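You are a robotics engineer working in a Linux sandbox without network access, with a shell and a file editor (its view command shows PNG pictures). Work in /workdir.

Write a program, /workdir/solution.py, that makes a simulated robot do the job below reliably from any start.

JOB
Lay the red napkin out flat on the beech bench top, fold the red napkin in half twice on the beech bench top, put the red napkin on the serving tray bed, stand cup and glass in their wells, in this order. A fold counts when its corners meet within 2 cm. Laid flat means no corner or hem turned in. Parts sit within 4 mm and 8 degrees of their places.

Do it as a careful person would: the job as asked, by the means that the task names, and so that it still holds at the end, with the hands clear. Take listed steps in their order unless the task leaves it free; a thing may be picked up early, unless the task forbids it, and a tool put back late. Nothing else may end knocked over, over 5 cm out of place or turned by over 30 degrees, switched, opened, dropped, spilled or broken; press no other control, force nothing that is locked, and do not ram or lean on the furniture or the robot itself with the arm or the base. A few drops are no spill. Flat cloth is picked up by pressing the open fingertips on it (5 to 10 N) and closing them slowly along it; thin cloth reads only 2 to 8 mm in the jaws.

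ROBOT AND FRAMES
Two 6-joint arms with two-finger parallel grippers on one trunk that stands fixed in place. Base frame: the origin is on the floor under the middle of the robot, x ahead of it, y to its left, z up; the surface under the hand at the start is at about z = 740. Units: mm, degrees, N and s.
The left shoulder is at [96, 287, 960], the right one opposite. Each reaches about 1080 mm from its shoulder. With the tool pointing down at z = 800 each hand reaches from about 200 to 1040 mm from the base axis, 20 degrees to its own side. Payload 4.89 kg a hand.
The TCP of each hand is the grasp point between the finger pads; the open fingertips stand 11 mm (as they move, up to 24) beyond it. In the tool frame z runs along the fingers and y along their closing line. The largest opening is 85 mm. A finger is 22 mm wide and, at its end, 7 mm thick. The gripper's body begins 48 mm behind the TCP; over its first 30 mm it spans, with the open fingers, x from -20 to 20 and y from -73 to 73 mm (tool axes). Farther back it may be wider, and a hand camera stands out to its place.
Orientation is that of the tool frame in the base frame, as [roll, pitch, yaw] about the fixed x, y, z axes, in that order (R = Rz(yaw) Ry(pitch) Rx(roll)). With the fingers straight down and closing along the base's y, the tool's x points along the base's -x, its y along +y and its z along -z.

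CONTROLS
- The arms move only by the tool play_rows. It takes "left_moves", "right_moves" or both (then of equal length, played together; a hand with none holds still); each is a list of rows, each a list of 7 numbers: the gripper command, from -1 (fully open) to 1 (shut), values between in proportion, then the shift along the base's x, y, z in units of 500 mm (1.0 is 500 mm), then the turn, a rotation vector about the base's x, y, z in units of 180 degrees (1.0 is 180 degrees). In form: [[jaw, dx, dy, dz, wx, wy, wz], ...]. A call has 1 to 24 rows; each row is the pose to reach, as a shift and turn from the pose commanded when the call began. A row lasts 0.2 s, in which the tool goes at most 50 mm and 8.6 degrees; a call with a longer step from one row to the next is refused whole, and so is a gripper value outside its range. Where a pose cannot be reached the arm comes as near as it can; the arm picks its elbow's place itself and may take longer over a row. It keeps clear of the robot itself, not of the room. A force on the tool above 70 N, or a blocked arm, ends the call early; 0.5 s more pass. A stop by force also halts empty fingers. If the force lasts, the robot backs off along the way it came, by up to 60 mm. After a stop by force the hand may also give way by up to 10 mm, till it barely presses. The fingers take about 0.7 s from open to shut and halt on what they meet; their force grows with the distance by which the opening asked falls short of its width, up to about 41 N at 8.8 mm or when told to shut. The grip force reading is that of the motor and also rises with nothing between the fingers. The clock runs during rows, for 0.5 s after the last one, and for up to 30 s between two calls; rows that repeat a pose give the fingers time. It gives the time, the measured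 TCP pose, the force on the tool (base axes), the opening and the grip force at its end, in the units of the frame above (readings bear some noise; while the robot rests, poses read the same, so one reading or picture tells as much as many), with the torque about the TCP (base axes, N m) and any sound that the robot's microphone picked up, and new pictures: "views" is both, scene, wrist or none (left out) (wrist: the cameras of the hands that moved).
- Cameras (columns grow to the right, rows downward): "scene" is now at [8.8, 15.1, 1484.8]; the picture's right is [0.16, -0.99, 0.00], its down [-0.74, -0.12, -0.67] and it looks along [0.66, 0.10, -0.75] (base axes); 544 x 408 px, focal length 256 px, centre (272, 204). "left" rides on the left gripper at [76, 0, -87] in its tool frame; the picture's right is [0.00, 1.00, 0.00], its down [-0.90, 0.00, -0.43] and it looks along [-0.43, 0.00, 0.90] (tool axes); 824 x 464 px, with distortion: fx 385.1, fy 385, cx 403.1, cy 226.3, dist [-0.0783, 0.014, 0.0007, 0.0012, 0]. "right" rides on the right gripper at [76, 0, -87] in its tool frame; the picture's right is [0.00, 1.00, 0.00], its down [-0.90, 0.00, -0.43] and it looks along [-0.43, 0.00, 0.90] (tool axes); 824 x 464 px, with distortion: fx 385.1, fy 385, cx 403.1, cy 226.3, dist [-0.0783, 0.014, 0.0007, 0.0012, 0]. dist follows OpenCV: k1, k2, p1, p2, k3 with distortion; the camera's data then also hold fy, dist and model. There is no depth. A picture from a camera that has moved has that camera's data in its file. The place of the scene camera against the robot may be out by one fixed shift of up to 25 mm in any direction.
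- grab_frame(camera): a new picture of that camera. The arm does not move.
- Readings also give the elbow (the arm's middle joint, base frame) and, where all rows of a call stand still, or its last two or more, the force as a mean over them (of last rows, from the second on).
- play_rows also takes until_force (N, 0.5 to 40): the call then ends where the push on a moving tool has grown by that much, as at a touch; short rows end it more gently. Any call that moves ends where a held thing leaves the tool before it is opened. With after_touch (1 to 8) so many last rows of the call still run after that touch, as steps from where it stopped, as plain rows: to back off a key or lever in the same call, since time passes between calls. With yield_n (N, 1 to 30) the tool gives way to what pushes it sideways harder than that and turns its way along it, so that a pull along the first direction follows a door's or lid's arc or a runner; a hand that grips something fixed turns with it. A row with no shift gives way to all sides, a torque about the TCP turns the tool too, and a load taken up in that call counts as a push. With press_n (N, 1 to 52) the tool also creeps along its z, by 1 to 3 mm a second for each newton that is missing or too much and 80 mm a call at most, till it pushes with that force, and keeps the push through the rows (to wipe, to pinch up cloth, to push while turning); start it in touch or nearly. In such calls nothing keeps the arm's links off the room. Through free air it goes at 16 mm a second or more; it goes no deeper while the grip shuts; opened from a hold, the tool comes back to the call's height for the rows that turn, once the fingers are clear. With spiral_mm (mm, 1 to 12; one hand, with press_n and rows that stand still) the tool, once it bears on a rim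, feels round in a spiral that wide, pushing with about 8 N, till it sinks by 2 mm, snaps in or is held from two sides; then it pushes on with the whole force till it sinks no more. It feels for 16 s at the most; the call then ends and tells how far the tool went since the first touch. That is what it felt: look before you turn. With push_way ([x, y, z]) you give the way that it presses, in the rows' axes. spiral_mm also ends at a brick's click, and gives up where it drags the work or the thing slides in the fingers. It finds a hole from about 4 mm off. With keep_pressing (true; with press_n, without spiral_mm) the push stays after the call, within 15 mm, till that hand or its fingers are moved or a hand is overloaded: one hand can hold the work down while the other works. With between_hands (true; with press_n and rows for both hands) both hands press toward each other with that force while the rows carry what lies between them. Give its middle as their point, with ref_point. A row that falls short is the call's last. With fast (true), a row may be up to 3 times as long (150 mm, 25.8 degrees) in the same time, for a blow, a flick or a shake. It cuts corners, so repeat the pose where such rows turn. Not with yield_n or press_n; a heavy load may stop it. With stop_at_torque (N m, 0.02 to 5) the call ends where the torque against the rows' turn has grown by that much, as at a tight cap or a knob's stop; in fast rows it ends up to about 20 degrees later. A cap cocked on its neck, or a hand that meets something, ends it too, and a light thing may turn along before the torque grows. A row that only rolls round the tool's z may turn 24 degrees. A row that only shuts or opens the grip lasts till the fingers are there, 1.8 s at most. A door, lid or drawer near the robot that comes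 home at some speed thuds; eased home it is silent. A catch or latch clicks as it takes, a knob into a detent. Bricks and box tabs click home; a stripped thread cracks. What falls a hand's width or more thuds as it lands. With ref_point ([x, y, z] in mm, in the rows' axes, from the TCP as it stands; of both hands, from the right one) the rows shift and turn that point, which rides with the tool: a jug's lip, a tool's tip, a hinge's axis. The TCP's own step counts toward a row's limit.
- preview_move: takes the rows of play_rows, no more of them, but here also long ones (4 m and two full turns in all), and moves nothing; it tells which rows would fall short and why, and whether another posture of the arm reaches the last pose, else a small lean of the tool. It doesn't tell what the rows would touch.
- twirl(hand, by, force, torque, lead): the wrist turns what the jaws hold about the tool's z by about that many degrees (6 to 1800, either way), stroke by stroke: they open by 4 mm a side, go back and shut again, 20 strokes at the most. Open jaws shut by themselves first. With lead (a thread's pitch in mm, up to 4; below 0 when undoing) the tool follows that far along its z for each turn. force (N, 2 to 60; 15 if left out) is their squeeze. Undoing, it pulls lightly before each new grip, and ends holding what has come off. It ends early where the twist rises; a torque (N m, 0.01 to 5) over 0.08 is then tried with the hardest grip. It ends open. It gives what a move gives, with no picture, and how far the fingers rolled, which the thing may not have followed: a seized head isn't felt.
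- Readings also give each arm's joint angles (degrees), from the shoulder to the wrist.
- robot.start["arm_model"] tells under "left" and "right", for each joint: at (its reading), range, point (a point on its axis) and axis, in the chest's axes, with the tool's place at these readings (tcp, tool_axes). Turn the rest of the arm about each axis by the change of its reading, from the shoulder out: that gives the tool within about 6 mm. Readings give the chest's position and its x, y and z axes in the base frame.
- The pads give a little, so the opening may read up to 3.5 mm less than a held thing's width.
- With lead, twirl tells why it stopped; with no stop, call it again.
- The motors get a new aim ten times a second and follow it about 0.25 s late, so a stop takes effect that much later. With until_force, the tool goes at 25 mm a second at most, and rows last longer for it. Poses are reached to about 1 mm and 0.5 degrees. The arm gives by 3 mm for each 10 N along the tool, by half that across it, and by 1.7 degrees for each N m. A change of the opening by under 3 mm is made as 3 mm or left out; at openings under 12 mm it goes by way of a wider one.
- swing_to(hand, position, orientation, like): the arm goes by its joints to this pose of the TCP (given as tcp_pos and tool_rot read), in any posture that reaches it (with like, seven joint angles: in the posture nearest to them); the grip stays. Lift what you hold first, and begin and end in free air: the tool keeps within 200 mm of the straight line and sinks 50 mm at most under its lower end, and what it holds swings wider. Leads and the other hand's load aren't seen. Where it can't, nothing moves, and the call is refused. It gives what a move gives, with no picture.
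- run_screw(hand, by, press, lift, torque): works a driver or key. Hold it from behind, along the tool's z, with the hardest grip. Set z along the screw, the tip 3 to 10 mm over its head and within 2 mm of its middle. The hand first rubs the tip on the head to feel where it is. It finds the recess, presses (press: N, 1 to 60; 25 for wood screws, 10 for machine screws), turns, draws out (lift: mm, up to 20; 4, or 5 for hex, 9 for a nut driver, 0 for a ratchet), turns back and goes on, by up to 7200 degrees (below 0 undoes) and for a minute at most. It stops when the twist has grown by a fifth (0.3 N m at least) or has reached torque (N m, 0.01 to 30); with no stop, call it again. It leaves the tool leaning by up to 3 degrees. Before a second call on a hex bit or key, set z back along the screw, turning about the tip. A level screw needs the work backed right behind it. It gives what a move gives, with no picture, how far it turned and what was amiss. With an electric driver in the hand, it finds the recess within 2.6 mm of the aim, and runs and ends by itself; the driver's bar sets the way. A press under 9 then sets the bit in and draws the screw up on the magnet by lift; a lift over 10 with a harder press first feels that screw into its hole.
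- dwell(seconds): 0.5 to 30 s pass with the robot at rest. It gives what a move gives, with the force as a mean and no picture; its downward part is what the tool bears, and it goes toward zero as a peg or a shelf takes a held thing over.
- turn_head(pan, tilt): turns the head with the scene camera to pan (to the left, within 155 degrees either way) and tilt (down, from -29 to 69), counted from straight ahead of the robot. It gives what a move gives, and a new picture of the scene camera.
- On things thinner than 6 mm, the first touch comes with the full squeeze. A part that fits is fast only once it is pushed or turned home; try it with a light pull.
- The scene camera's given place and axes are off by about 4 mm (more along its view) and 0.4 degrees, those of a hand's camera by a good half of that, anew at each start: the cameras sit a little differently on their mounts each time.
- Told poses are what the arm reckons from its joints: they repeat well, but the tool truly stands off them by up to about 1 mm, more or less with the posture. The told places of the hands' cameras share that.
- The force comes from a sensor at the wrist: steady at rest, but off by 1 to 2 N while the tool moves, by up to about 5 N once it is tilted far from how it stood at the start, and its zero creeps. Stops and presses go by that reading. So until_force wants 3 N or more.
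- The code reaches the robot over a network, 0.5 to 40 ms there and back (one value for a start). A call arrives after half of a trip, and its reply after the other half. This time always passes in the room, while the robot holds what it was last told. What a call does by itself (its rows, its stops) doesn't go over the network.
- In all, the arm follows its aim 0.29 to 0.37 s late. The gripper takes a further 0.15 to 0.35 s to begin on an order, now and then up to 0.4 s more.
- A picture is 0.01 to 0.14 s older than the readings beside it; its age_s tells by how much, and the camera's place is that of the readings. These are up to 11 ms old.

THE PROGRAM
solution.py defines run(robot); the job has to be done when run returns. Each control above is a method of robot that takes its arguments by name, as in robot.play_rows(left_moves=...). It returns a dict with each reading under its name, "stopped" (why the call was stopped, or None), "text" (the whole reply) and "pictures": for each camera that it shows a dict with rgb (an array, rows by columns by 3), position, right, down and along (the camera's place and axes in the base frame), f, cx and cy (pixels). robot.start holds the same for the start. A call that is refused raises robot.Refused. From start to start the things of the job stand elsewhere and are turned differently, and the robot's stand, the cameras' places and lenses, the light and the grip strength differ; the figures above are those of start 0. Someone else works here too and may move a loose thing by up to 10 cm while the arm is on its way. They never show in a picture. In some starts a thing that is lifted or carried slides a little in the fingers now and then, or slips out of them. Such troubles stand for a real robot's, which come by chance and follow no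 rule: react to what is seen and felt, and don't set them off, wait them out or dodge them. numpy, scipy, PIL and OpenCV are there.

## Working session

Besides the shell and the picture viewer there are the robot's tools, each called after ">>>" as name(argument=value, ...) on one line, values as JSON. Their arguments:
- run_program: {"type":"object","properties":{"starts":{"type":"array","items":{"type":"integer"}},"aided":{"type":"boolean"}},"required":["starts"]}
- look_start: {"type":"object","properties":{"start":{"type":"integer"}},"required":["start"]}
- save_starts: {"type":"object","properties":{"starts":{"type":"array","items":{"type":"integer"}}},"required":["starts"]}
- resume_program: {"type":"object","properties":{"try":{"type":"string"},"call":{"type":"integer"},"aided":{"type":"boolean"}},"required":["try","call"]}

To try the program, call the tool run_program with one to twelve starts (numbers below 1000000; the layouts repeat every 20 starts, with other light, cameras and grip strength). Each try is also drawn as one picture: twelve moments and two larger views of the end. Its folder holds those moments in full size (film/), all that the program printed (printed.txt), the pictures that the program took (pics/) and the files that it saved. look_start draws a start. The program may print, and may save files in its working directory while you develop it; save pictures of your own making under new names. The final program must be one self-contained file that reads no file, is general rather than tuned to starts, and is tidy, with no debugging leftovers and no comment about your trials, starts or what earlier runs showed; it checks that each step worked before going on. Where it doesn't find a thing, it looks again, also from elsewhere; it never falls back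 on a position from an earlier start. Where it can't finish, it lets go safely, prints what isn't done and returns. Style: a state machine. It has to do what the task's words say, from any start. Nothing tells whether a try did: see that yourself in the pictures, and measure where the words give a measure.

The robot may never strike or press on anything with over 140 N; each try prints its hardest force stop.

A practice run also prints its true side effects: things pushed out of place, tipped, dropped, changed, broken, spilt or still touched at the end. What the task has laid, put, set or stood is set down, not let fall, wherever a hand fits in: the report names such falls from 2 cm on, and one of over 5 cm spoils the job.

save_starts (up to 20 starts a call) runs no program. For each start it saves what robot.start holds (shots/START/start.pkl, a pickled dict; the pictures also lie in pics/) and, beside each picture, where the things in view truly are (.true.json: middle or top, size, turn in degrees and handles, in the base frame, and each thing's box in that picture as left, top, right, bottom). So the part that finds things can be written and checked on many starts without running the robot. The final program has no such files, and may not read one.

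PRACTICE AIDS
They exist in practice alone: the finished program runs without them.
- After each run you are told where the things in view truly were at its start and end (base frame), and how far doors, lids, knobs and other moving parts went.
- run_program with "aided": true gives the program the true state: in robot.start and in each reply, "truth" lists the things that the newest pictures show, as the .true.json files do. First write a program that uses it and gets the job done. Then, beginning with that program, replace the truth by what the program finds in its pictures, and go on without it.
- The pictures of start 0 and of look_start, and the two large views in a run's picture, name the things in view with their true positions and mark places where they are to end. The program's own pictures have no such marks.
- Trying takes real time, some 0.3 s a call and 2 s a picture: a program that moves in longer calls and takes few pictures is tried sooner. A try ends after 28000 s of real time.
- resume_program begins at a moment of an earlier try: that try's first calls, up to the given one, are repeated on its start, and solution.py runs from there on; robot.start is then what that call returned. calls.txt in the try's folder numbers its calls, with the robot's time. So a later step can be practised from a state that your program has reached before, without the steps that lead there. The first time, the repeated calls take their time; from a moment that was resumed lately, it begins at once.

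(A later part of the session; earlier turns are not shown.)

>>> run_program(starts=[2004,2005,2007,2015,2016,2009,2013,2002,2001,2003,2012,2008], aided=true)

```text
start 2004: the program ran to its end; ended at 314 s after 153 calls; force stops 0; side effects: none; picture: runs/110_start2004/film.png
truly, at the start (base frame, mm): red napkin middle [834.0, -132.0, 747.0], its own corners [[769.0, -12.0, 741.0], [893.0, -176.0, 755.0], [840.0, -86.0, 752.0], [960.0, -114.0, 749.0]], 36% lying open; beech bench top top [830.0, 300.0, 740.0], turned 90.0 degrees; serving tray bed top [685.0, 521.0, 746.0], turned 163.0 degrees; serving tray middle [673.0, 481.0, 747.0], turned 163.0 degrees; orange demitasse cup middle [550.0, -47.0, 767.0], turned 2.0 degrees; small water glass middle [626.0, -195.0, 778.0], turned 71.0 degrees; almond cookie box middle [535.0, -370.0, 759.0], turned -3.0 degrees
truly, at the end (base frame, mm): red napkin middle [675.0, 13.0, 745.0], its own corners [[677.0, -99.0, 744.0], [697.0, -93.0, 741.0], [702.0, -94.0, 741.0], [690.0, -105.0, 741.0]], 27% lying open; beech bench top top [830.0, 300.0, 740.0], turned 90.0 degrees; serving tray bed top [685.0, 521.0, 746.0], turned 163.0 degrees; serving tray middle [673.0, 481.0, 747.0], turned 163.0 degrees; orange demitasse cup middle [489.0, 684.0, 767.0], turned 60.0 degrees; small water glass middle [855.0, 392.0, 778.0], turned 92.0 degrees; ground coffee pack middle [535.0, -465.0, 760.0], turned 2.0 degrees; almond cookie box middle [535.0, -370.0, 759.0], turned -3.0 degrees; brown carton left bottom flap middle [518.0, -615.0, 748.0], turned to 0.0 degrees (shut 90.0, open 0.0); brown carton front bottom flap middle [514.0, -645.0, 742.0], turned to 0.0 degrees (shut 90.0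, open 0.0); brown carton left wall middle [600.0, -615.0, 748.0], turned to 2.0 degrees (shut 90.0, open 0.0); sugar cube box middle [658.0, -420.0, 755.0], turned -87.0 degrees; brown carton middle [600.0, -645.0, 742.0], turned -90.0 degrees; shipping label middle [775.0, -425.0, 815.0], turned -90.0 degrees; brown carton left top flap middle [682.0, -615.0, 748.0], turned to 0.0 degrees (shut 90.0, open 0.0)
truly, parts that move: brown carton left bottom flap turns from 90 (shut) to 0 (open) degrees: 0 at the start, 0 to 0 on the way, 0 at the end; brown carton front bottom flap turns from 90 (shut) to 0 (open) degrees: 0 at the start, 0 to 0 on the way, 0 at the end; brown carton left wall turns from 90 (shut) to 0 (open) degrees: 2 at the start, 2 to 2 on the way, 2 at the end; brown carton left top flap turns from 90 (shut) to 0 (open) degrees: 0 at the start, 0 to 0 on the way, 0 at the end
0 s: survey
4 s: prepare
4 s: clear_workplace
40 s: clear_workplace
79 s: clear_workplace
79 s: look_at_napkin
79 s: inspect
83 s: open_heap
98 s: inspect
101 s: open_heap
135 s: inspect
141 s: relay
171 s: inspect
180 s: square_up
192 s: inspect
197 s: first_fold
230 s: check_first_fold
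249 s: check_first_fold
254 s: take_corner
268 s: second_fold
Not done: put the napkin on the tray; stand the cup in its well; stand the glass in its well

start 2005: the program ran to its end; ended at 301 s after 143 calls; force stops 0; side effects: none; picture: runs/110_start2005/film.png
truly, at the start (base frame, mm): red napkin middle [772.0, -211.0, 748.0], its own corners [[718.0, -84.0, 741.0], [820.0, -265.0, 754.0], [783.0, -164.0, 754.0], [899.0, -204.0, 749.0]], 36% lying open; beech bench top top [780.0, 250.0, 740.0], turned 90.0 degrees; serving tray bed top [693.0, 411.0, 746.0], turned 174.0 degrees; serving tray middle [689.0, 369.0, 747.0], turned 174.0 degrees; orange demitasse cup middle [476.0, -78.0, 767.0], turned -5.0 degrees; small water glass middle [536.0, -266.0, 778.0], turned 125.0 degrees; almond cookie box middle [485.0, -420.0, 759.0], turned -3.0 degrees
truly, at the end (base frame, mm): red napkin middle [618.0, 3.0, 746.0], its own corners [[654.0, -109.0, 741.0], [640.0, -110.0, 744.0], [655.0, -109.0, 741.0], [646.0, -108.0, 741.0]], 26% lying open; beech bench top top [780.0, 250.0, 740.0], turned 90.0 degrees; serving tray bed top [693.0, 411.0, 746.0], turned 174.0 degrees; serving tray middle [689.0, 369.0, 747.0], turned 174.0 degrees; orange demitasse cup middle [438.0, 459.0, 767.0], turned 34.0 degrees; small water glass middle [447.0, 615.0, 778.0], turned -169.0 degrees; ground coffee pack middle [485.0, -515.0, 760.0], turned 2.0 degrees; almond cookie box middle [485.0, -420.0, 759.0], turned -3.0 degrees; sugar cube box middle [608.0, -470.0, 755.0], turned -87.0 degrees; brown carton left bottom flap middle [468.0, -665.0, 748.0], turned to 0.0 degrees (shut 90.0, open 0.0); shipping label middle [725.0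, -475.0, 815.0], turned -90.0 degrees; brown carton left wall middle [550.0, -665.0, 748.0], turned to 2.0 degrees (shut 90.0, open 0.0); brown carton front bottom flap middle [464.0, -695.0, 742.0], turned to 0.0 degrees (shut 90.0, open 0.0); brown carton middle [550.0, -695.0, 742.0], turned -90.0 degrees; brown carton left top flap middle [632.0, -665.0, 748.0], turned to 0.0 degrees (shut 90.0, open 0.0); label feeder middle [755.0, -475.0, 777.0], turned -90.0 degrees
truly, parts that move: brown carton left bottom flap turns from 90 (shut) to 0 (open) degrees: 0 at the start, 0 to 0 on the way, 0 at the end; brown carton left wall turns from 90 (shut) to 0 (open) degrees: 2 at the start, 2 to 2 on the way, 2 at the end; brown carton front bottom flap turns from 90 (shut) to 0 (open) degrees: 0 at the start, 0 to 0 on the way, 0 at the end; brown carton left top flap turns from 90 (shut) to 0 (open) degrees: 0 at the start, 0 to 0 on the way, 0 at the end
0 s: survey
4 s: prepare
4 s: clear_workplace
34 s: clear_workplace
76 s: clear_workplace
76 s: look_at_napkin
76 s: inspect
81 s: open_heap
119 s: inspect
124 s: relay
154 s: inspect
164 s: square_up
175 s: inspect
180 s: first_fold
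212 s: check_first_fold
231 s: check_first_fold
236 s: take_corner
250 s: second_fold
Not done: put the napkin on the tray; stand the cup in its well; stand the glass in its well

start 2007: the program ran to its end; ended at 280 s after 145 calls; force stops 0; side effects: none; picture: runs/110_start2007/film.png
truly, at the start (base frame, mm): red napkin middle [707.0, -158.0, 747.0], its own corners [[662.0, -32.0, 741.0], [749.0, -212.0, 755.0], [719.0, -112.0, 753.0], [834.0, -154.0, 749.0]], 36% lying open; beech bench top top [730.0, 300.0, 740.0], turned 90.0 degrees; serving tray bed top [534.0, 625.0, 746.0], turned -159.0 degrees; serving tray middle [549.0, 585.0, 747.0], turned -159.0 degrees; orange demitasse cup middle [480.0, -55.0, 767.0], turned 96.0 degrees; small water glass middle [496.0, -167.0, 778.0], turned -69.0 degrees; almond cookie box middle [435.0, -370.0, 759.0], turned -3.0 degrees; shipping label middle [675.0, -425.0, 815.0], turned -90.0 degrees
truly, at the end (base frame, mm): red napkin middle [580.0, 1.0, 745.0], its own corners [[609.0, -108.0, 741.0], [607.0, -117.0, 744.0], [607.0, -107.0, 744.0], [598.0, -110.0, 741.0]], 25% lying open; beech bench top top [730.0, 300.0, 740.0], turned 90.0 degrees; serving tray bed top [534.0, 625.0, 746.0], turned -159.0 degrees; serving tray middle [549.0, 585.0, 747.0], turned -159.0 degrees; orange demitasse cup middle [848.0, 532.0, 767.0], turned 117.0 degrees; small water glass middle [845.0, 394.0, 778.0], turned -35.0 degrees; ground coffee pack middle [435.0, -465.0, 760.0], turned 2.0 degrees; almond cookie box middle [435.0, -370.0, 759.0], turned -3.0 degrees; sugar cube box middle [558.0, -420.0, 755.0], turned -87.0 degrees; brown carton left bottom flap middle [418.0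, -615.0, 748.0], turned to 0.0 degrees (shut 90.0, open 0.0); shipping label middle [675.0, -425.0, 815.0], turned -90.0 degrees; brown carton left wall middle [500.0, -615.0, 748.0], turned to 2.0 degrees (shut 90.0, open 0.0); brown carton front bottom flap middle [414.0, -645.0, 742.0], turned to 0.0 degrees (shut 90.0, open 0.0); brown carton middle [500.0, -645.0, 742.0], turned -90.0 degrees; brown carton left top flap middle [582.0, -615.0, 748.0], turned to 0.0 degrees (shut 90.0, open 0.0); brown carton front top flap middle [586.0, -645.0, 742.0], turned to 0.0 degrees (shut 90.0, open 0.0)
truly, parts that move: brown carton left bottom flap turns from 90 (shut) to 0 (open) degrees: 0 at the start, 0 to 0 on the way, 0 at the end; brown carton left wall turns from 90 (shut) to 0 (open) degrees: 2 at the start, 2 to 2 on the way, 2 at the end; brown carton front bottom flap turns from 90 (shut) to 0 (open) degrees: 0 at the start, 0 to 0 on the way, 0 at the end; brown carton left top flap turns from 90 (shut) to 0 (open) degrees: 0 at the start, 0 to 0 on the way, 0 at the end; brown carton front top flap turns from 90 (shut) to 0 (open) degrees: 0 at the start, 0 to 0 on the way, 0 at the end
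0 s: survey
4 s: prepare
4 s: clear_workplace
36 s: clear_workplace
72 s: clear_workplace
72 s: look_at_napkin
72 s: inspect
75 s: open_heap
105 s: inspect
110 s: relay
140 s: inspect
149 s: square_up
161 s: inspect
166 s: first_fold
195 s: check_first_fold
213 s: check_first_fold
218 s: take_corner
231 s: second_fold
Not done: put the napkin on the tray; stand the cup in its well; stand the glass in its well

start 2015: the program ran to its end; ended at 311 s after 139 calls; force stops 0; side effects: none; picture: runs/110_start2015/film.png
truly, at the start (base frame, mm): red napkin middle [725.0, -241.0, 747.0], its own corners [[712.0, -112.0, 741.0], [769.0, -323.0, 750.0], [748.0, -198.0, 753.0], [849.0, -269.0, 749.0]], 36% lying open; beech bench top top [730.0, 200.0, 740.0], turned 90.0 degrees; serving tray bed top [582.0, 340.0, 746.0], turned -117.0 degrees; serving tray middle [619.0, 321.0, 747.0], turned -117.0 degrees; orange demitasse cup middle [498.0, -223.0, 767.0], turned 155.0 degrees; small water glass middle [484.0, -314.0, 778.0], turned 81.0 degrees; almond cookie box middle [435.0, -470.0, 759.0], turned -3.0 degrees; shipping label middle [675.0, -525.0, 815.0], turned -90.0 degrees; sugar cube box middle [558.0, -520.0, 755.0], turned -87.0 degrees; label feeder middle [705.0, -525.0, 777.0], turned -90.0 degrees
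truly, at the end (base frame, mm): red napkin middle [489.0, -44.0, 742.0], its own corners [[404.0, -230.0, 741.0], [406.0, -219.0, 754.0], [406.0, 133.0, 748.0], [402.0, 126.0, 741.0]], 51% lying open; beech bench top top [730.0, 200.0, 740.0], turned 90.0 degrees; serving tray bed top [582.0, 340.0, 746.0], turned -117.0 degrees; serving tray middle [619.0, 321.0, 747.0], turned -117.0 degrees; orange demitasse cup middle [855.0, 474.0, 767.0], turned -170.0 degrees; small water glass middle [694.0, 532.0, 778.0], turned 129.0 degrees; almond cookie box middle [435.0, -470.0, 759.0], turned -3.0 degrees; ground coffee pack middle [435.0, -565.0, 760.0], turned 2.0 degrees; sugar cube box middle [558.0, -520.0, 755.0], turned -87.0 degrees; shipping label middle [675.0, -525.0, 815.0], turned -90.0 degrees; brown carton left bottom flap middle [418.0, -715.0, 748.0], turned to 0.0 degrees (shut 90.0, open 0.0); label feeder middle [705.0, -525.0, 777.0], turned -90.0 degrees; brown carton left wall middle [500.0, -715.0, 748.0], turned to 2.0 degrees (shut 90.0, open 0.0); brown carton front bottom flap middle [414.0, -745.0, 742.0], turned to 0.0 degrees (shut 90.0, open 0.0); brown carton left top flap middle [582.0, -715.0, 748.0], turned to 0.0 degrees (shut 90.0, open 0.0); brown carton middle [500.0, -745.0, 742.0], turned -90.0 degrees
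truly, parts that move: brown carton left bottom flap turns from 90 (shut) to 0 (open) degrees: 0 at the start, 0 to 0 on the way, 0 at the end; brown carton left wall turns from 90 (shut) to 0 (open) degrees: 2 at the start, 2 to 2 on the way, 2 at the end; brown carton front bottom flap turns from 90 (shut) to 0 (open) degrees: 0 at the start, 0 to 0 on the way, 0 at the end; brown carton left top flap turns from 90 (shut) to 0 (open) degrees: 0 at the start, 0 to 0 on the way, 0 at the end
0 s: survey
4 s: prepare
4 s: clear_workplace
41 s: clear_workplace
76 s: clear_workplace
76 s: look_at_napkin
76 s: inspect
80 s: open_heap
114 s: inspect
120 s: relay
149 s: inspect
158 s: relay
191 s: inspect
200 s: first_fold
228 s: check_first_fold
check_first_fold: the corners do not meet
234 s: inspect
238 s: open_heap
263 s: inspect
274 s: first_fold
Not done: fold the napkin twice; put the napkin on the tray; stand the cup in its well; stand the glass in its well

start 2016: the program ran to its end; ended at 299 s after 135 calls; force stops 0; side effects: none; picture: runs/110_start2016/film.png
truly, at the start (base frame, mm): red napkin middle [840.0, -196.0, 748.0], its own corners [[816.0, -68.0, 741.0], [881.0, -241.0, 753.0], [856.0, -153.0, 754.0], [968.0, -208.0, 749.0]], 36% lying open; beech bench top top [830.0, 250.0, 740.0], turned 90.0 degrees; serving tray bed top [727.0, 410.0, 746.0], turned 126.0 degrees; serving tray middle [693.0, 386.0, 747.0], turned 126.0 degrees; orange demitasse cup middle [600.0, -145.0, 767.0], turned -139.0 degrees; small water glass middle [557.0, -263.0, 778.0], turned 22.0 degrees; shipping label middle [775.0, -475.0, 815.0], turned -90.0 degrees; sugar cube box middle [658.0, -470.0, 755.0], turned -87.0 degrees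; almond cookie box middle [535.0, -420.0, 759.0], turned -3.0 degrees; label feeder middle [805.0, -475.0, 777.0], turned -90.0 degrees; ground coffee pack middle [535.0, -515.0, 760.0], turned 2.0 degrees
truly, at the end (base frame, mm): red napkin middle [595.0, 39.0, 742.0], its own corners [[405.0, 44.0, 738.0], [704.0, -112.0, 745.0], [714.0, -117.0, 746.0], [408.0, 47.0, 721.0]], 52% lying open; beech bench top top [830.0, 250.0, 740.0], turned 90.0 degrees; serving tray bed top [727.0, 410.0, 746.0], turned 126.0 degrees; serving tray middle [693.0, 386.0, 747.0], turned 126.0 degrees; orange demitasse cup middle [495.0, 622.0, 767.0], turned -94.0 degrees; small water glass middle [644.0, 613.0, 778.0], turned 77.0 degrees; ground coffee pack middle [535.0, -515.0, 760.0], turned 2.0 degrees; almond cookie box middle [535.0, -420.0, 759.0], turned -3.0 degrees; brown carton left bottom flap middle [518.0, -665.0, 748.0], turned to 0.0 degrees (shut 90.0, open 0.0); sugar cube box middle [658.0, -470.0, 755.0], turned -87.0 degrees; brown carton front bottom flap middle [514.0, -695.0, 742.0], turned to 0.0 degrees (shut 90.0, open 0.0); brown carton left wall middle [600.0, -665.0, 748.0], turned to 2.0 degrees (shut 90.0, open 0.0); shipping label middle [775.0, -475.0, 815.0], turned -90.0 degrees; brown carton middle [600.0, -695.0, 742.0], turned -90.0 degrees
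truly, parts that move: brown carton left bottom flap turns from 90 (shut) to 0 (open) degrees: 0 at the start, 0 to 0 on the way, 0 at the end; brown carton front bottom flap turns from 90 (shut) to 0 (open) degrees: 0 at the start, 0 to 0 on the way, 0 at the end; brown carton left wall turns from 90 (shut) to 0 (open) degrees: 2 at the start, 2 to 2 on the way, 2 at the end; brown carton left top flap turns from 90 (shut) to 0 (open) degrees: 0 at the start, 0 to 0 on the way, 0 at the end
0 s: survey
4 s: prepare
4 s: clear_workplace
42 s: clear_workplace
clear_workplace: stopped: stopped in row 24 (left hand): the held thing left the tool; the commanded pose is now the measured one
61 s: recover
71 s: survey
76 s: prepare
76 s: clear_workplace
106 s: clear_workplace
106 s: look_at_napkin
106 s: inspect
110 s: open_heap
124 s: inspect
126 s: open_heap
166 s: inspect
171 s: relay
206 s: inspect
216 s: first_fold
248 s: check_first_fold
267 s: check_first_fold
272 s: take_corner
take_corner: the fingers did not close on two flat layers
Not done: fold the napkin twice; put the napkin on the tray; stand the cup in its well; stand the glass in its well

start 2009: the program ran to its end; ended at 292 s after 143 calls; force stops 0; side effects: none; picture: runs/110_start2009/film.png
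truly, at the start (base frame, mm): red napkin middle [718.0, -240.0, 748.0], its own corners [[676.0, -117.0, 741.0], [771.0, -291.0, 758.0], [730.0, -193.0, 755.0], [845.0, -234.0, 749.0]], 36% lying open; beech bench top top [730.0, 200.0, 740.0], turned 90.0 degrees; serving tray bed top [629.0, 534.0, 746.0], turned 112.0 degrees; serving tray middle [590.0, 518.0, 747.0], turned 112.0 degrees; orange demitasse cup middle [486.0, -177.0, 767.0], turned 161.0 degrees; small water glass middle [481.0, -285.0, 778.0], turned 95.0 degrees
truly, at the end (base frame, mm): red napkin middle [571.0, -3.0, 745.0], its own corners [[581.0, -117.0, 745.0], [600.0, -105.0, 742.0], [607.0, -107.0, 741.0], [601.0, -108.0, 750.0]], 27% lying open; beech bench top top [730.0, 200.0, 740.0], turned 90.0 degrees; serving tray bed top [629.0, 534.0, 746.0], turned 112.0 degrees; serving tray middle [590.0, 518.0, 747.0], turned 112.0 degrees; orange demitasse cup middle [850.0, 539.0, 767.0], turned -158.0 degrees; small water glass middle [841.0, 386.0, 778.0], turned 123.0 degrees; almond cookie box middle [435.0, -470.0, 759.0], turned -3.0 degrees; ground coffee pack middle [435.0, -565.0, 760.0], turned 2.0 degrees; sugar cube box middle [558.0, -520.0, 755.0], turned -87.0 degrees; shipping label middle [675.0, -525.0, 815.0], turned -90.0 degrees; brown carton left bottom flap middle [418.0, -715.0, 748.0], turned to 0.0 degrees (shut 90.0, open 0.0); label feeder middle [705.0, -525.0, 777.0], turned -90.0 degrees; brown carton left wall middle [500.0, -715.0, 748.0], turned to 2.0 degrees (shut 90.0, open 0.0); brown carton front bottom flap middle [414.0, -745.0, 742.0], turned to 0.0 degrees (shut 90.0, open 0.0); brown carton left top flap middle [582.0, -715.0, 748.0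], turned to 0.0 degrees (shut 90.0, open 0.0); brown carton middle [500.0, -745.0, 742.0], turned -90.0 degrees
truly, parts that move: brown carton left bottom flap turns from 90 (shut) to 0 (open) degrees: 0 at the start, 0 to 0 on the way, 0 at the end; brown carton left wall turns from 90 (shut) to 0 (open) degrees: 2 at the start, 2 to 2 on the way, 2 at the end; brown carton front bottom flap turns from 90 (shut) to 0 (open) degrees: 0 at the start, 0 to 0 on the way, 0 at the end; brown carton left top flap turns from 90 (shut) to 0 (open) degrees: 0 at the start, 0 to 0 on the way, 0 at the end
0 s: survey
4 s: prepare
4 s: clear_workplace
41 s: clear_workplace
77 s: clear_workplace
77 s: look_at_napkin
77 s: inspect
80 s: open_heap
113 s: inspect
119 s: relay
148 s: inspect
158 s: square_up
168 s: inspect
173 s: first_fold
205 s: check_first_fold
224 s: check_first_fold
229 s: take_corner
242 s: second_fold
Not done: put the napkin on the tray; stand the cup in its well; stand the glass in its well

start 2013: the program ran to its end; ended at 293 s after 142 calls; force stops 0; side effects: none; picture: runs/110_start2013/film.png
truly, at the start (base frame, mm): red napkin middle [713.0, -251.0, 748.0], its own corners [[695.0, -115.0, 741.0], [762.0, -319.0, 756.0], [733.0, -209.0, 753.0], [838.0, -274.0, 749.0]], 36% lying open; beech bench top top [730.0, 200.0, 740.0], turned 90.0 degrees; serving tray bed top [643.0, 407.0, 746.0], turned 144.0 degrees; serving tray middle [619.0, 373.0, 747.0], turned 144.0 degrees; orange demitasse cup middle [429.0, -138.0, 767.0], turned -122.0 degrees; small water glass middle [453.0, -289.0, 778.0], turned 69.0 degrees
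truly, at the end (base frame, mm): red napkin middle [583.0, 5.0, 744.0], its own corners [[589.0, -103.0, 745.0], [596.0, -97.0, 741.0], [606.0, -100.0, 741.0], [607.0, -112.0, 741.0]], 26% lying open; beech bench top top [730.0, 200.0, 740.0], turned 90.0 degrees; serving tray bed top [643.0, 407.0, 746.0], turned 144.0 degrees; serving tray middle [619.0, 373.0, 747.0], turned 144.0 degrees; orange demitasse cup middle [390.0, 566.0, 767.0], turned -57.0 degrees; small water glass middle [842.0, 528.0, 778.0], turned 114.0 degrees; almond cookie box middle [435.0, -470.0, 759.0], turned -3.0 degrees; ground coffee pack middle [435.0, -565.0, 760.0], turned 2.0 degrees; sugar cube box middle [558.0, -520.0, 755.0], turned -87.0 degrees; shipping label middle [675.0, -525.0, 815.0], turned -90.0 degrees; brown carton left bottom flap middle [418.0, -715.0, 748.0], turned to 0.0 degrees (shut 90.0, open 0.0); label feeder middle [705.0, -525.0, 777.0], turned -90.0 degrees; brown carton left wall middle [500.0, -715.0, 748.0], turned to 2.0 degrees (shut 90.0, open 0.0); brown carton front bottom flap middle [414.0, -745.0, 742.0], turned to 0.0 degrees (shut 90.0, open 0.0); brown carton left top flap middle [582.0, -715.0, 748.0], turned to 0.0 degrees (shut 90.0, open 0.0); brown carton middle [500.0, -745.0, 742.0], turned -90.0 degrees
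truly, parts that move: brown carton left bottom flap turns from 90 (shut) to 0 (open) degrees: 0 at the start, 0 to 0 on the way, 0 at the end; brown carton left wall turns from 90 (shut) to 0 (open) degrees: 2 at the start, 2 to 2 on the way, 2 at the end; brown carton front bottom flap turns from 90 (shut) to 0 (open) degrees: 0 at the start, 0 to 0 on the way, 0 at the end; brown carton left top flap turns from 90 (shut) to 0 (open) degrees: 0 at the start, 0 to 0 on the way, 0 at the end
0 s: survey
4 s: prepare
4 s: clear_workplace
41 s: clear_workplace
76 s: clear_workplace
76 s: look_at_napkin
76 s: inspect
79 s: open_heap
116 s: inspect
122 s: relay
150 s: inspect
160 s: square_up
170 s: inspect
175 s: first_fold
207 s: check_first_fold
226 s: check_first_fold
231 s: take_corner
244 s: second_fold
Not done: put the napkin on the tray; stand the cup in its well; stand the glass in its well

start 2002: the program ran to its end; ended at 300 s after 155 calls; force stops 0; side effects: none; picture: runs/110_start2002/film.png
truly, at the start (base frame, mm): red napkin middle [814.0, -119.0, 747.0], its own corners [[817.0, 12.0, 741.0], [846.0, -202.0, 758.0], [851.0, -59.0, 759.0], [936.0, -163.0, 749.0]], 36% lying open; beech bench top top [830.0, 300.0, 740.0], turned 90.0 degrees; serving tray bed top [612.0, 644.0, 746.0], turned -169.0 degrees; serving tray middle [621.0, 603.0, 747.0], turned -169.0 degrees; orange demitasse cup middle [564.0, -126.0, 767.0], turned -101.0 degrees; small water glass middle [570.0, -237.0, 778.0], turned -16.0 degrees; almond cookie box middle [535.0, -370.0, 759.0], turned -3.0 degrees
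truly, at the end (base frame, mm): red napkin middle [586.0, 57.0, 741.0], its own corners [[393.0, 69.0, 719.0], [698.0, -98.0, 742.0], [703.0, -100.0, 741.0], [408.0, 71.0, 706.0]], 52% lying open; beech bench top top [830.0, 300.0, 740.0], turned 90.0 degrees; serving tray bed top [612.0, 644.0, 746.0], turned -169.0 degrees; serving tray middle [621.0, 603.0, 747.0], turned -169.0 degrees; orange demitasse cup middle [851.0, 523.0, 767.0], turned -74.0 degrees; small water glass middle [854.0, 362.0, 778.0], turned 7.0 degrees; ground coffee pack middle [535.0, -465.0, 760.0], turned 2.0 degrees; almond cookie box middle [535.0, -370.0, 759.0], turned -3.0 degrees; brown carton left bottom flap middle [518.0, -615.0, 748.0], turned to 0.0 degrees (shut 90.0, open 0.0); brown carton front bottom flap middle [514.0, -645.0, 742.0], turned to 0.0 degrees (shut 90.0, open 0.0); brown carton left wall middle [600.0, -615.0, 748.0], turned to 2.0 degrees (shut 90.0, open 0.0); sugar cube box middle [658.0, -420.0, 755.0], turned -87.0 degrees; brown carton middle [600.0, -645.0, 742.0], turned -90.0 degrees; shipping label middle [775.0, -425.0, 815.0], turned -90.0 degrees; brown carton left top flap middle [682.0, -615.0, 748.0], turned to 0.0 degrees (shut 90.0, open 0.0)
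truly, parts that move: brown carton left bottom flap turns from 90 (shut) to 0 (open) degrees: 0 at the start, 0 to 0 on the way, 0 at the end; brown carton front bottom flap turns from 90 (shut) to 0 (open) degrees: 0 at the start, 0 to 0 on the way, 0 at the end; brown carton left wall turns from 90 (shut) to 0 (open) degrees: 2 at the start, 2 to 2 on the way, 2 at the end; brown carton left top flap turns from 90 (shut) to 0 (open) degrees: 0 at the start, 0 to 0 on the way, 0 at the end; brown carton front top flap turns from 90 (shut) to 0 (open) degrees: 0 at the start, 0 to 0 on the way, 0 at the end
0 s: survey
4 s: prepare
4 s: clear_workplace
clear_workplace: the cup has moved
12 s: recover
14 s: survey
21 s: prepare
21 s: clear_workplace
clear_workplace: the cup is not where it was
24 s: recover
26 s: survey
30 s: prepare
30 s: clear_workplace
66 s: clear_workplace
100 s: clear_workplace
100 s: look_at_napkin
100 s: inspect
108 s: open_heap
121 s: inspect
125 s: open_heap
158 s: inspect
164 s: relay
192 s: inspect
205 s: square_up
215 s: inspect
220 s: first_fold
252 s: check_first_fold
270 s: check_first_fold
276 s: take_corner
Not done: fold the napkin twice; put the napkin on the tray; stand the cup in its well; stand the glass in its well

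start 2001: the program ran to its end; ended at 313 s after 160 calls; force stops 0; side effects: none; picture: runs/110_start2001/film.png
truly, at the start (base frame, mm): red napkin middle [682.0, -238.0, 748.0], its own corners [[634.0, -107.0, 741.0], [734.0, -292.0, 759.0], [697.0, -192.0, 753.0], [811.0, -241.0, 749.0]], 36% lying open; beech bench top top [680.0, 200.0, 740.0], turned 90.0 degrees; serving tray bed top [554.0, 264.0, 746.0], turned 27.0 degrees; serving tray middle [535.0, 301.0, 747.0], turned 27.0 degrees; orange demitasse cup middle [423.0, -233.0, 767.0], turned 20.0 degrees; small water glass middle [412.0, -319.0, 778.0], turned -101.0 degrees; shipping label middle [625.0, -525.0, 815.0], turned -90.0 degrees; label feeder middle [655.0, -525.0, 777.0], turned -90.0 degrees; sugar cube box middle [508.0, -520.0, 755.0], turned -87.0 degrees; almond cookie box middle [385.0, -470.0, 759.0], turned -3.0 degrees; ground coffee pack middle [385.0, -565.0, 760.0], turned 2.0 degrees
truly, at the end (base frame, mm): red napkin middle [531.0, -34.0, 744.0], its own corners [[560.0, -145.0, 743.0], [563.0, -139.0, 742.0], [575.0, -141.0, 741.0], [559.0, -149.0, 743.0]], 28% lying open; beech bench top top [680.0, 200.0, 740.0], turned 90.0 degrees; serving tray bed top [554.0, 264.0, 746.0], turned 27.0 degrees; serving tray middle [535.0, 301.0, 747.0], turned 27.0 degrees; orange demitasse cup middle [400.0, 527.0, 767.0], turned 81.0 degrees; small water glass middle [612.0, 564.0, 778.0], turned -47.0 degrees; almond cookie box middle [385.0, -470.0, 759.0], turned -3.0 degrees; shipping label middle [625.0, -525.0, 815.0], turned -90.0 degrees; ground coffee pack middle [385.0, -565.0, 760.0], turned 2.0 degrees; sugar cube box middle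 [508.0, -520.0, 755.0], turned -87.0 degrees; label feeder middle [655.0, -525.0, 777.0], turned -90.0 degrees; brown carton left wall middle [450.0, -715.0, 748.0], turned to 2.0 degrees (shut 90.0, open 0.0); brown carton left bottom flap middle [368.0, -715.0, 748.0], turned to 0.0 degrees (shut 90.0, open 0.0); brown carton left top flap middle [533.0, -715.0, 748.0], turned to 0.0 degrees (shut 90.0, open 0.0); brown carton middle [450.0, -745.0, 742.0], turned -90.0 degrees; brown carton front bottom flap middle [364.0, -745.0, 742.0], turned to 0.0 degrees (shut 90.0, open 0.0)
truly, parts that move: brown carton left wall turns from 90 (shut) to 0 (open) degrees: 2 at the start, 2 to 2 on the way, 2 at the end; brown carton left bottom flap turns from 90 (shut) to 0 (open) degrees: 0 at the start, 0 to 0 on the way, 0 at the end; brown carton left top flap turns from 90 (shut) to 0 (open) degrees: 0 at the start, 0 to 0 on the way, 0 at the end; brown carton front top flap turns from 90 (shut) to 0 (open) degrees: 0 at the start, 0 to 0 on the way, 0 at the end; brown carton front bottom flap turns from 90 (shut) to 0 (open) degrees: 0 at the start, 0 to 0 on the way, 0 at the end
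0 s: survey
4 s: prepare
4 s: clear_workplace
42 s: clear_workplace
clear_workplace: the glass has moved
49 s: recover
51 s: survey
57 s: prepare
57 s: clear_workplace
clear_workplace: the glass is not where it was
62 s: recover
63 s: survey
67 s: prepare
67 s: clear_workplace
87 s: clear_workplace
120 s: clear_workplace
120 s: look_at_napkin
120 s: inspect
124 s: open_heap
160 s: inspect
166 s: relay
194 s: inspect
199 s: first_fold
230 s: check_first_fold
249 s: check_first_fold
254 s: take_corner
267 s: second_fold
Not done: put the napkin on the tray; stand the cup in its well; stand the glass in its well

start 2003: the program ran to its end; ended at 294 s after 148 calls; force stops 0; side effects: none; picture: runs/110_start2003/film.png
truly, at the start (base frame, mm): red napkin middle [781.0, -219.0, 747.0], its own corners [[744.0, -96.0, 741.0], [825.0, -270.0, 756.0], [796.0, -175.0, 753.0], [909.0, -223.0, 749.0]], 36% lying open; beech bench top top [780.0, 250.0, 740.0], turned 90.0 degrees; serving tray bed top [683.0, 289.0, 746.0], turned 36.0 degrees; serving tray middle [659.0, 323.0, 747.0], turned 36.0 degrees; orange demitasse cup middle [471.0, -141.0, 767.0], turned -118.0 degrees; small water glass middle [535.0, -236.0, 778.0], turned -12.0 degrees; almond cookie box middle [485.0, -420.0, 759.0], turned -3.0 degrees; shipping label middle [725.0, -475.0, 815.0], turned -90.0 degrees; sugar cube box middle [608.0, -470.0, 755.0], turned -87.0 degrees
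truly, at the end (base frame, mm): red napkin middle [546.0, 42.0, 742.0], its own corners [[352.0, 44.0, 747.0], [661.0, -109.0, 743.0], [668.0, -112.0, 743.0], [359.0, 46.0, 726.0]], 52% lying open; beech bench top top [780.0, 250.0, 740.0], turned 90.0 degrees; serving tray bed top [683.0, 289.0, 746.0], turned 36.0 degrees; serving tray middle [659.0, 323.0, 747.0], turned 36.0 degrees; orange demitasse cup middle [442.0, 469.0, 767.0], turned -75.0 degrees; small water glass middle [594.0, 580.0, 778.0], turned 43.0 degrees; ground coffee pack middle [485.0, -515.0, 760.0], turned 2.0 degrees; almond cookie box middle [485.0, -420.0, 759.0], turned -3.0 degrees; sugar cube box middle [608.0, -470.0, 755.0], turned -87.0 degrees; brown carton left bottom flap middle [468.0, -665.0, 748.0], turned to 0.0 degrees (shut 90.0, open 0.0); shipping label middle [725.0, -475.0, 815.0], turned -90.0 degrees; brown carton left wall middle [550.0, -665.0, 748.0], turned to 2.0 degrees (shut 90.0, open 0.0); brown carton front bottom flap middle [464.0, -695.0, 742.0], turned to 0.0 degrees (shut 90.0, open 0.0); brown carton middle [550.0, -695.0, 742.0], turned -90.0 degrees; brown carton left top flap middle [632.0, -665.0, 748.0], turned to 0.0 degrees (shut 90.0, open 0.0); label feeder middle [755.0, -475.0, 777.0], turned -90.0 degrees
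truly, parts that move: brown carton left bottom flap turns from 90 (shut) to 0 (open) degrees: 0 at the start, 0 to 0 on the way, 0 at the end; brown carton left wall turns from 90 (shut) to 0 (open) degrees: 2 at the start, 2 to 2 on the way, 2 at the end; brown carton front bottom flap turns from 90 (shut) to 0 (open) degrees: 0 at the start, 0 to 0 on the way, 0 at the end; brown carton left top flap turns from 90 (shut) to 0 (open) degrees: 0 at the start, 0 to 0 on the way, 0 at the end
0 s: survey
survey: the cup was not found
4 s: recover
7 s: survey
10 s: prepare
10 s: clear_workplace
40 s: clear_workplace
75 s: clear_workplace
75 s: look_at_napkin
75 s: inspect
80 s: open_heap
93 s: inspect
96 s: open_heap
128 s: inspect
134 s: relay
163 s: inspect
172 s: square_up
182 s: inspect
187 s: first_fold
222 s: check_first_fold
242 s: check_first_fold
247 s: take_corner
take_corner: the fingers did not close on two flat layers
263 s: look_at_napkin
263 s: check_first_fold
268 s: take_corner
take_corner: the fingers did not close on two flat layers
Not done: fold the napkin twice; put the napkin on the tray; stand the cup in its well; stand the glass in its well

start 2012: the program ran to its end; ended at 299 s after 151 calls; force stops 0; side effects: none; picture: runs/110_start2012/film.png
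truly, at the start (base frame, mm): red napkin middle [791.0, -323.0, 747.0], its own corners [[804.0, -185.0, 741.0], [813.0, -414.0, 749.0], [820.0, -289.0, 759.0], [904.0, -374.0, 748.0]], 37% lying open; beech bench top top [780.0, 100.0, 740.0], turned 90.0 degrees; serving tray bed top [772.0, 308.0, 746.0], turned 133.0 degrees; serving tray middle [741.0, 279.0, 747.0], turned 133.0 degrees; orange demitasse cup middle [469.0, -269.0, 767.0], turned 66.0 degrees; small water glass middle [538.0, -422.0, 778.0], turned 32.0 degrees; almond cookie box middle [485.0, -570.0, 759.0], turned -3.0 degrees; shipping label middle [725.0, -625.0, 815.0], turned -90.0 degrees; sugar cube box middle [608.0, -620.0, 755.0], turned -87.0 degrees
truly, at the end (base frame, mm): red napkin middle [623.0, -64.0, 743.0], its own corners [[663.0, 44.0, 741.0], [654.0, 40.0, 742.0], [663.0, 55.0, 741.0], [661.0, 54.0, 742.0]], 27% lying open; beech bench top top [780.0, 100.0, 740.0], turned 90.0 degrees; serving tray bed top [772.0, 308.0, 746.0], turned 133.0 degrees; serving tray middle [741.0, 279.0, 747.0], turned 133.0 degrees; orange demitasse cup middle [448.0, 339.0, 767.0], turned 98.0 degrees; small water glass middle [447.0, 199.0, 778.0], turned 45.0 degrees; almond cookie box middle [485.0, -570.0, 759.0], turned -3.0 degrees; ground coffee pack middle [485.0, -665.0, 760.0], turned 2.0 degrees; sugar cube box middle [608.0, -620.0, 755.0], turned -87.0 degrees; shipping label middle [725.0, -625.0, 815.0], turned -90.0 degrees
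truly, parts that move: brown carton left top flap turns from 90 (shut) to 0 (open) degrees: 0 at the start, 0 to 0 on the way, 0 at the end; brown carton left wall turns from 90 (shut) to 0 (open) degrees: 2 at the start, 2 to 2 on the way, 2 at the end; brown carton left bottom flap turns from 90 (shut) to 0 (open) degrees: 0 at the start, 0 to 0 on the way, 0 at the end; brown carton front bottom flap turns from 90 (shut) to 0 (open) degrees: 0 at the start, 0 to 0 on the way, 0 at the end
0 s: survey
4 s: prepare
4 s: clear_workplace
35 s: clear_workplace
54 s: clear_workplace
83 s: clear_workplace
83 s: look_at_napkin
83 s: inspect
88 s: open_heap
101 s: inspect
103 s: open_heap
134 s: inspect
140 s: relay
170 s: inspect
179 s: first_fold
207 s: check_first_fold
227 s: check_first_fold
234 s: take_corner
252 s: second_fold
Not done: put the napkin on the tray; stand the cup in its well; stand the glass in its well

start 2008: the program ran to its end; ended at 297 s after 135 calls; force stops 0; side effects: none; picture: runs/110_start2008/film.png
truly, at the start (base frame, mm): red napkin middle [713.0, -343.0, 748.0], its own corners [[655.0, -230.0, 741.0], [759.0, -379.0, 755.0], [719.0, -296.0, 759.0], [836.0, -321.0, 747.0]], 37% lying open; beech bench top top [680.0, 100.0, 740.0], turned 90.0 degrees; serving tray bed top [631.0, 135.0, 746.0], turned 56.0 degrees; serving tray middle [596.0, 158.0, 747.0], turned 56.0 degrees; orange demitasse cup middle [439.0, -247.0, 767.0], turned -109.0 degrees; small water glass middle [407.0, -362.0, 778.0], turned -47.0 degrees; shipping label middle [625.0, -625.0, 815.0], turned -90.0 degrees; label feeder middle [655.0, -625.0, 777.0], turned -90.0 degrees; sugar cube box middle [508.0, -620.0, 755.0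], turned -87.0 degrees; almond cookie box middle [385.0, -570.0, 759.0], turned -3.0 degrees; ground coffee pack middle [385.0, -665.0, 760.0], turned 2.0 degrees
truly, at the end (base frame, mm): red napkin middle [436.0, -175.0, 742.0], its own corners [[356.0, 6.0, 753.0], [377.0, -13.0, 761.0], [353.0, -347.0, 742.0], [350.0, -348.0, 742.0]], 50% lying open; beech bench top top [680.0, 100.0, 740.0], turned 90.0 degrees; serving tray bed top [631.0, 135.0, 746.0], turned 56.0 degrees; serving tray middle [596.0, 158.0, 747.0], turned 56.0 degrees; orange demitasse cup middle [402.0, 324.0, 767.0], turned -83.0 degrees; small water glass middle [523.0, 436.0, 778.0], turned 2.0 degrees; almond cookie box middle [385.0, -570.0, 759.0], turned -3.0 degrees; shipping label middle [625.0, -625.0, 815.0], turned -90.0 degrees; sugar cube box middle [508.0, -620.0, 755.0], turned -87.0 degrees; ground coffee pack middle [385.0, -665.0, 760.0], turned 2.0 degrees; label feeder middle [655.0, -625.0, 777.0], turned -90.0 degrees
truly, parts that move: brown carton left wall turns from 90 (shut) to 0 (open) degrees: 2 at the start, 2 to 2 on the way, 2 at the end; brown carton left top flap turns from 90 (shut) to 0 (open) degrees: 0 at the start, 0 to 0 on the way, 0 at the end
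0 s: survey
4 s: prepare
4 s: clear_workplace
36 s: clear_workplace
54 s: clear_workplace
88 s: clear_workplace
88 s: look_at_napkin
88 s: inspect
93 s: open_heap
125 s: inspect
132 s: relay
166 s: inspect
172 s: relay
198 s: inspect
204 s: relay
236 s: inspect
244 s: square_up
256 s: inspect
261 s: first_fold
Not done: fold the napkin twice; put the napkin on the tray; stand the cup in its well; stand the glass in its well
```

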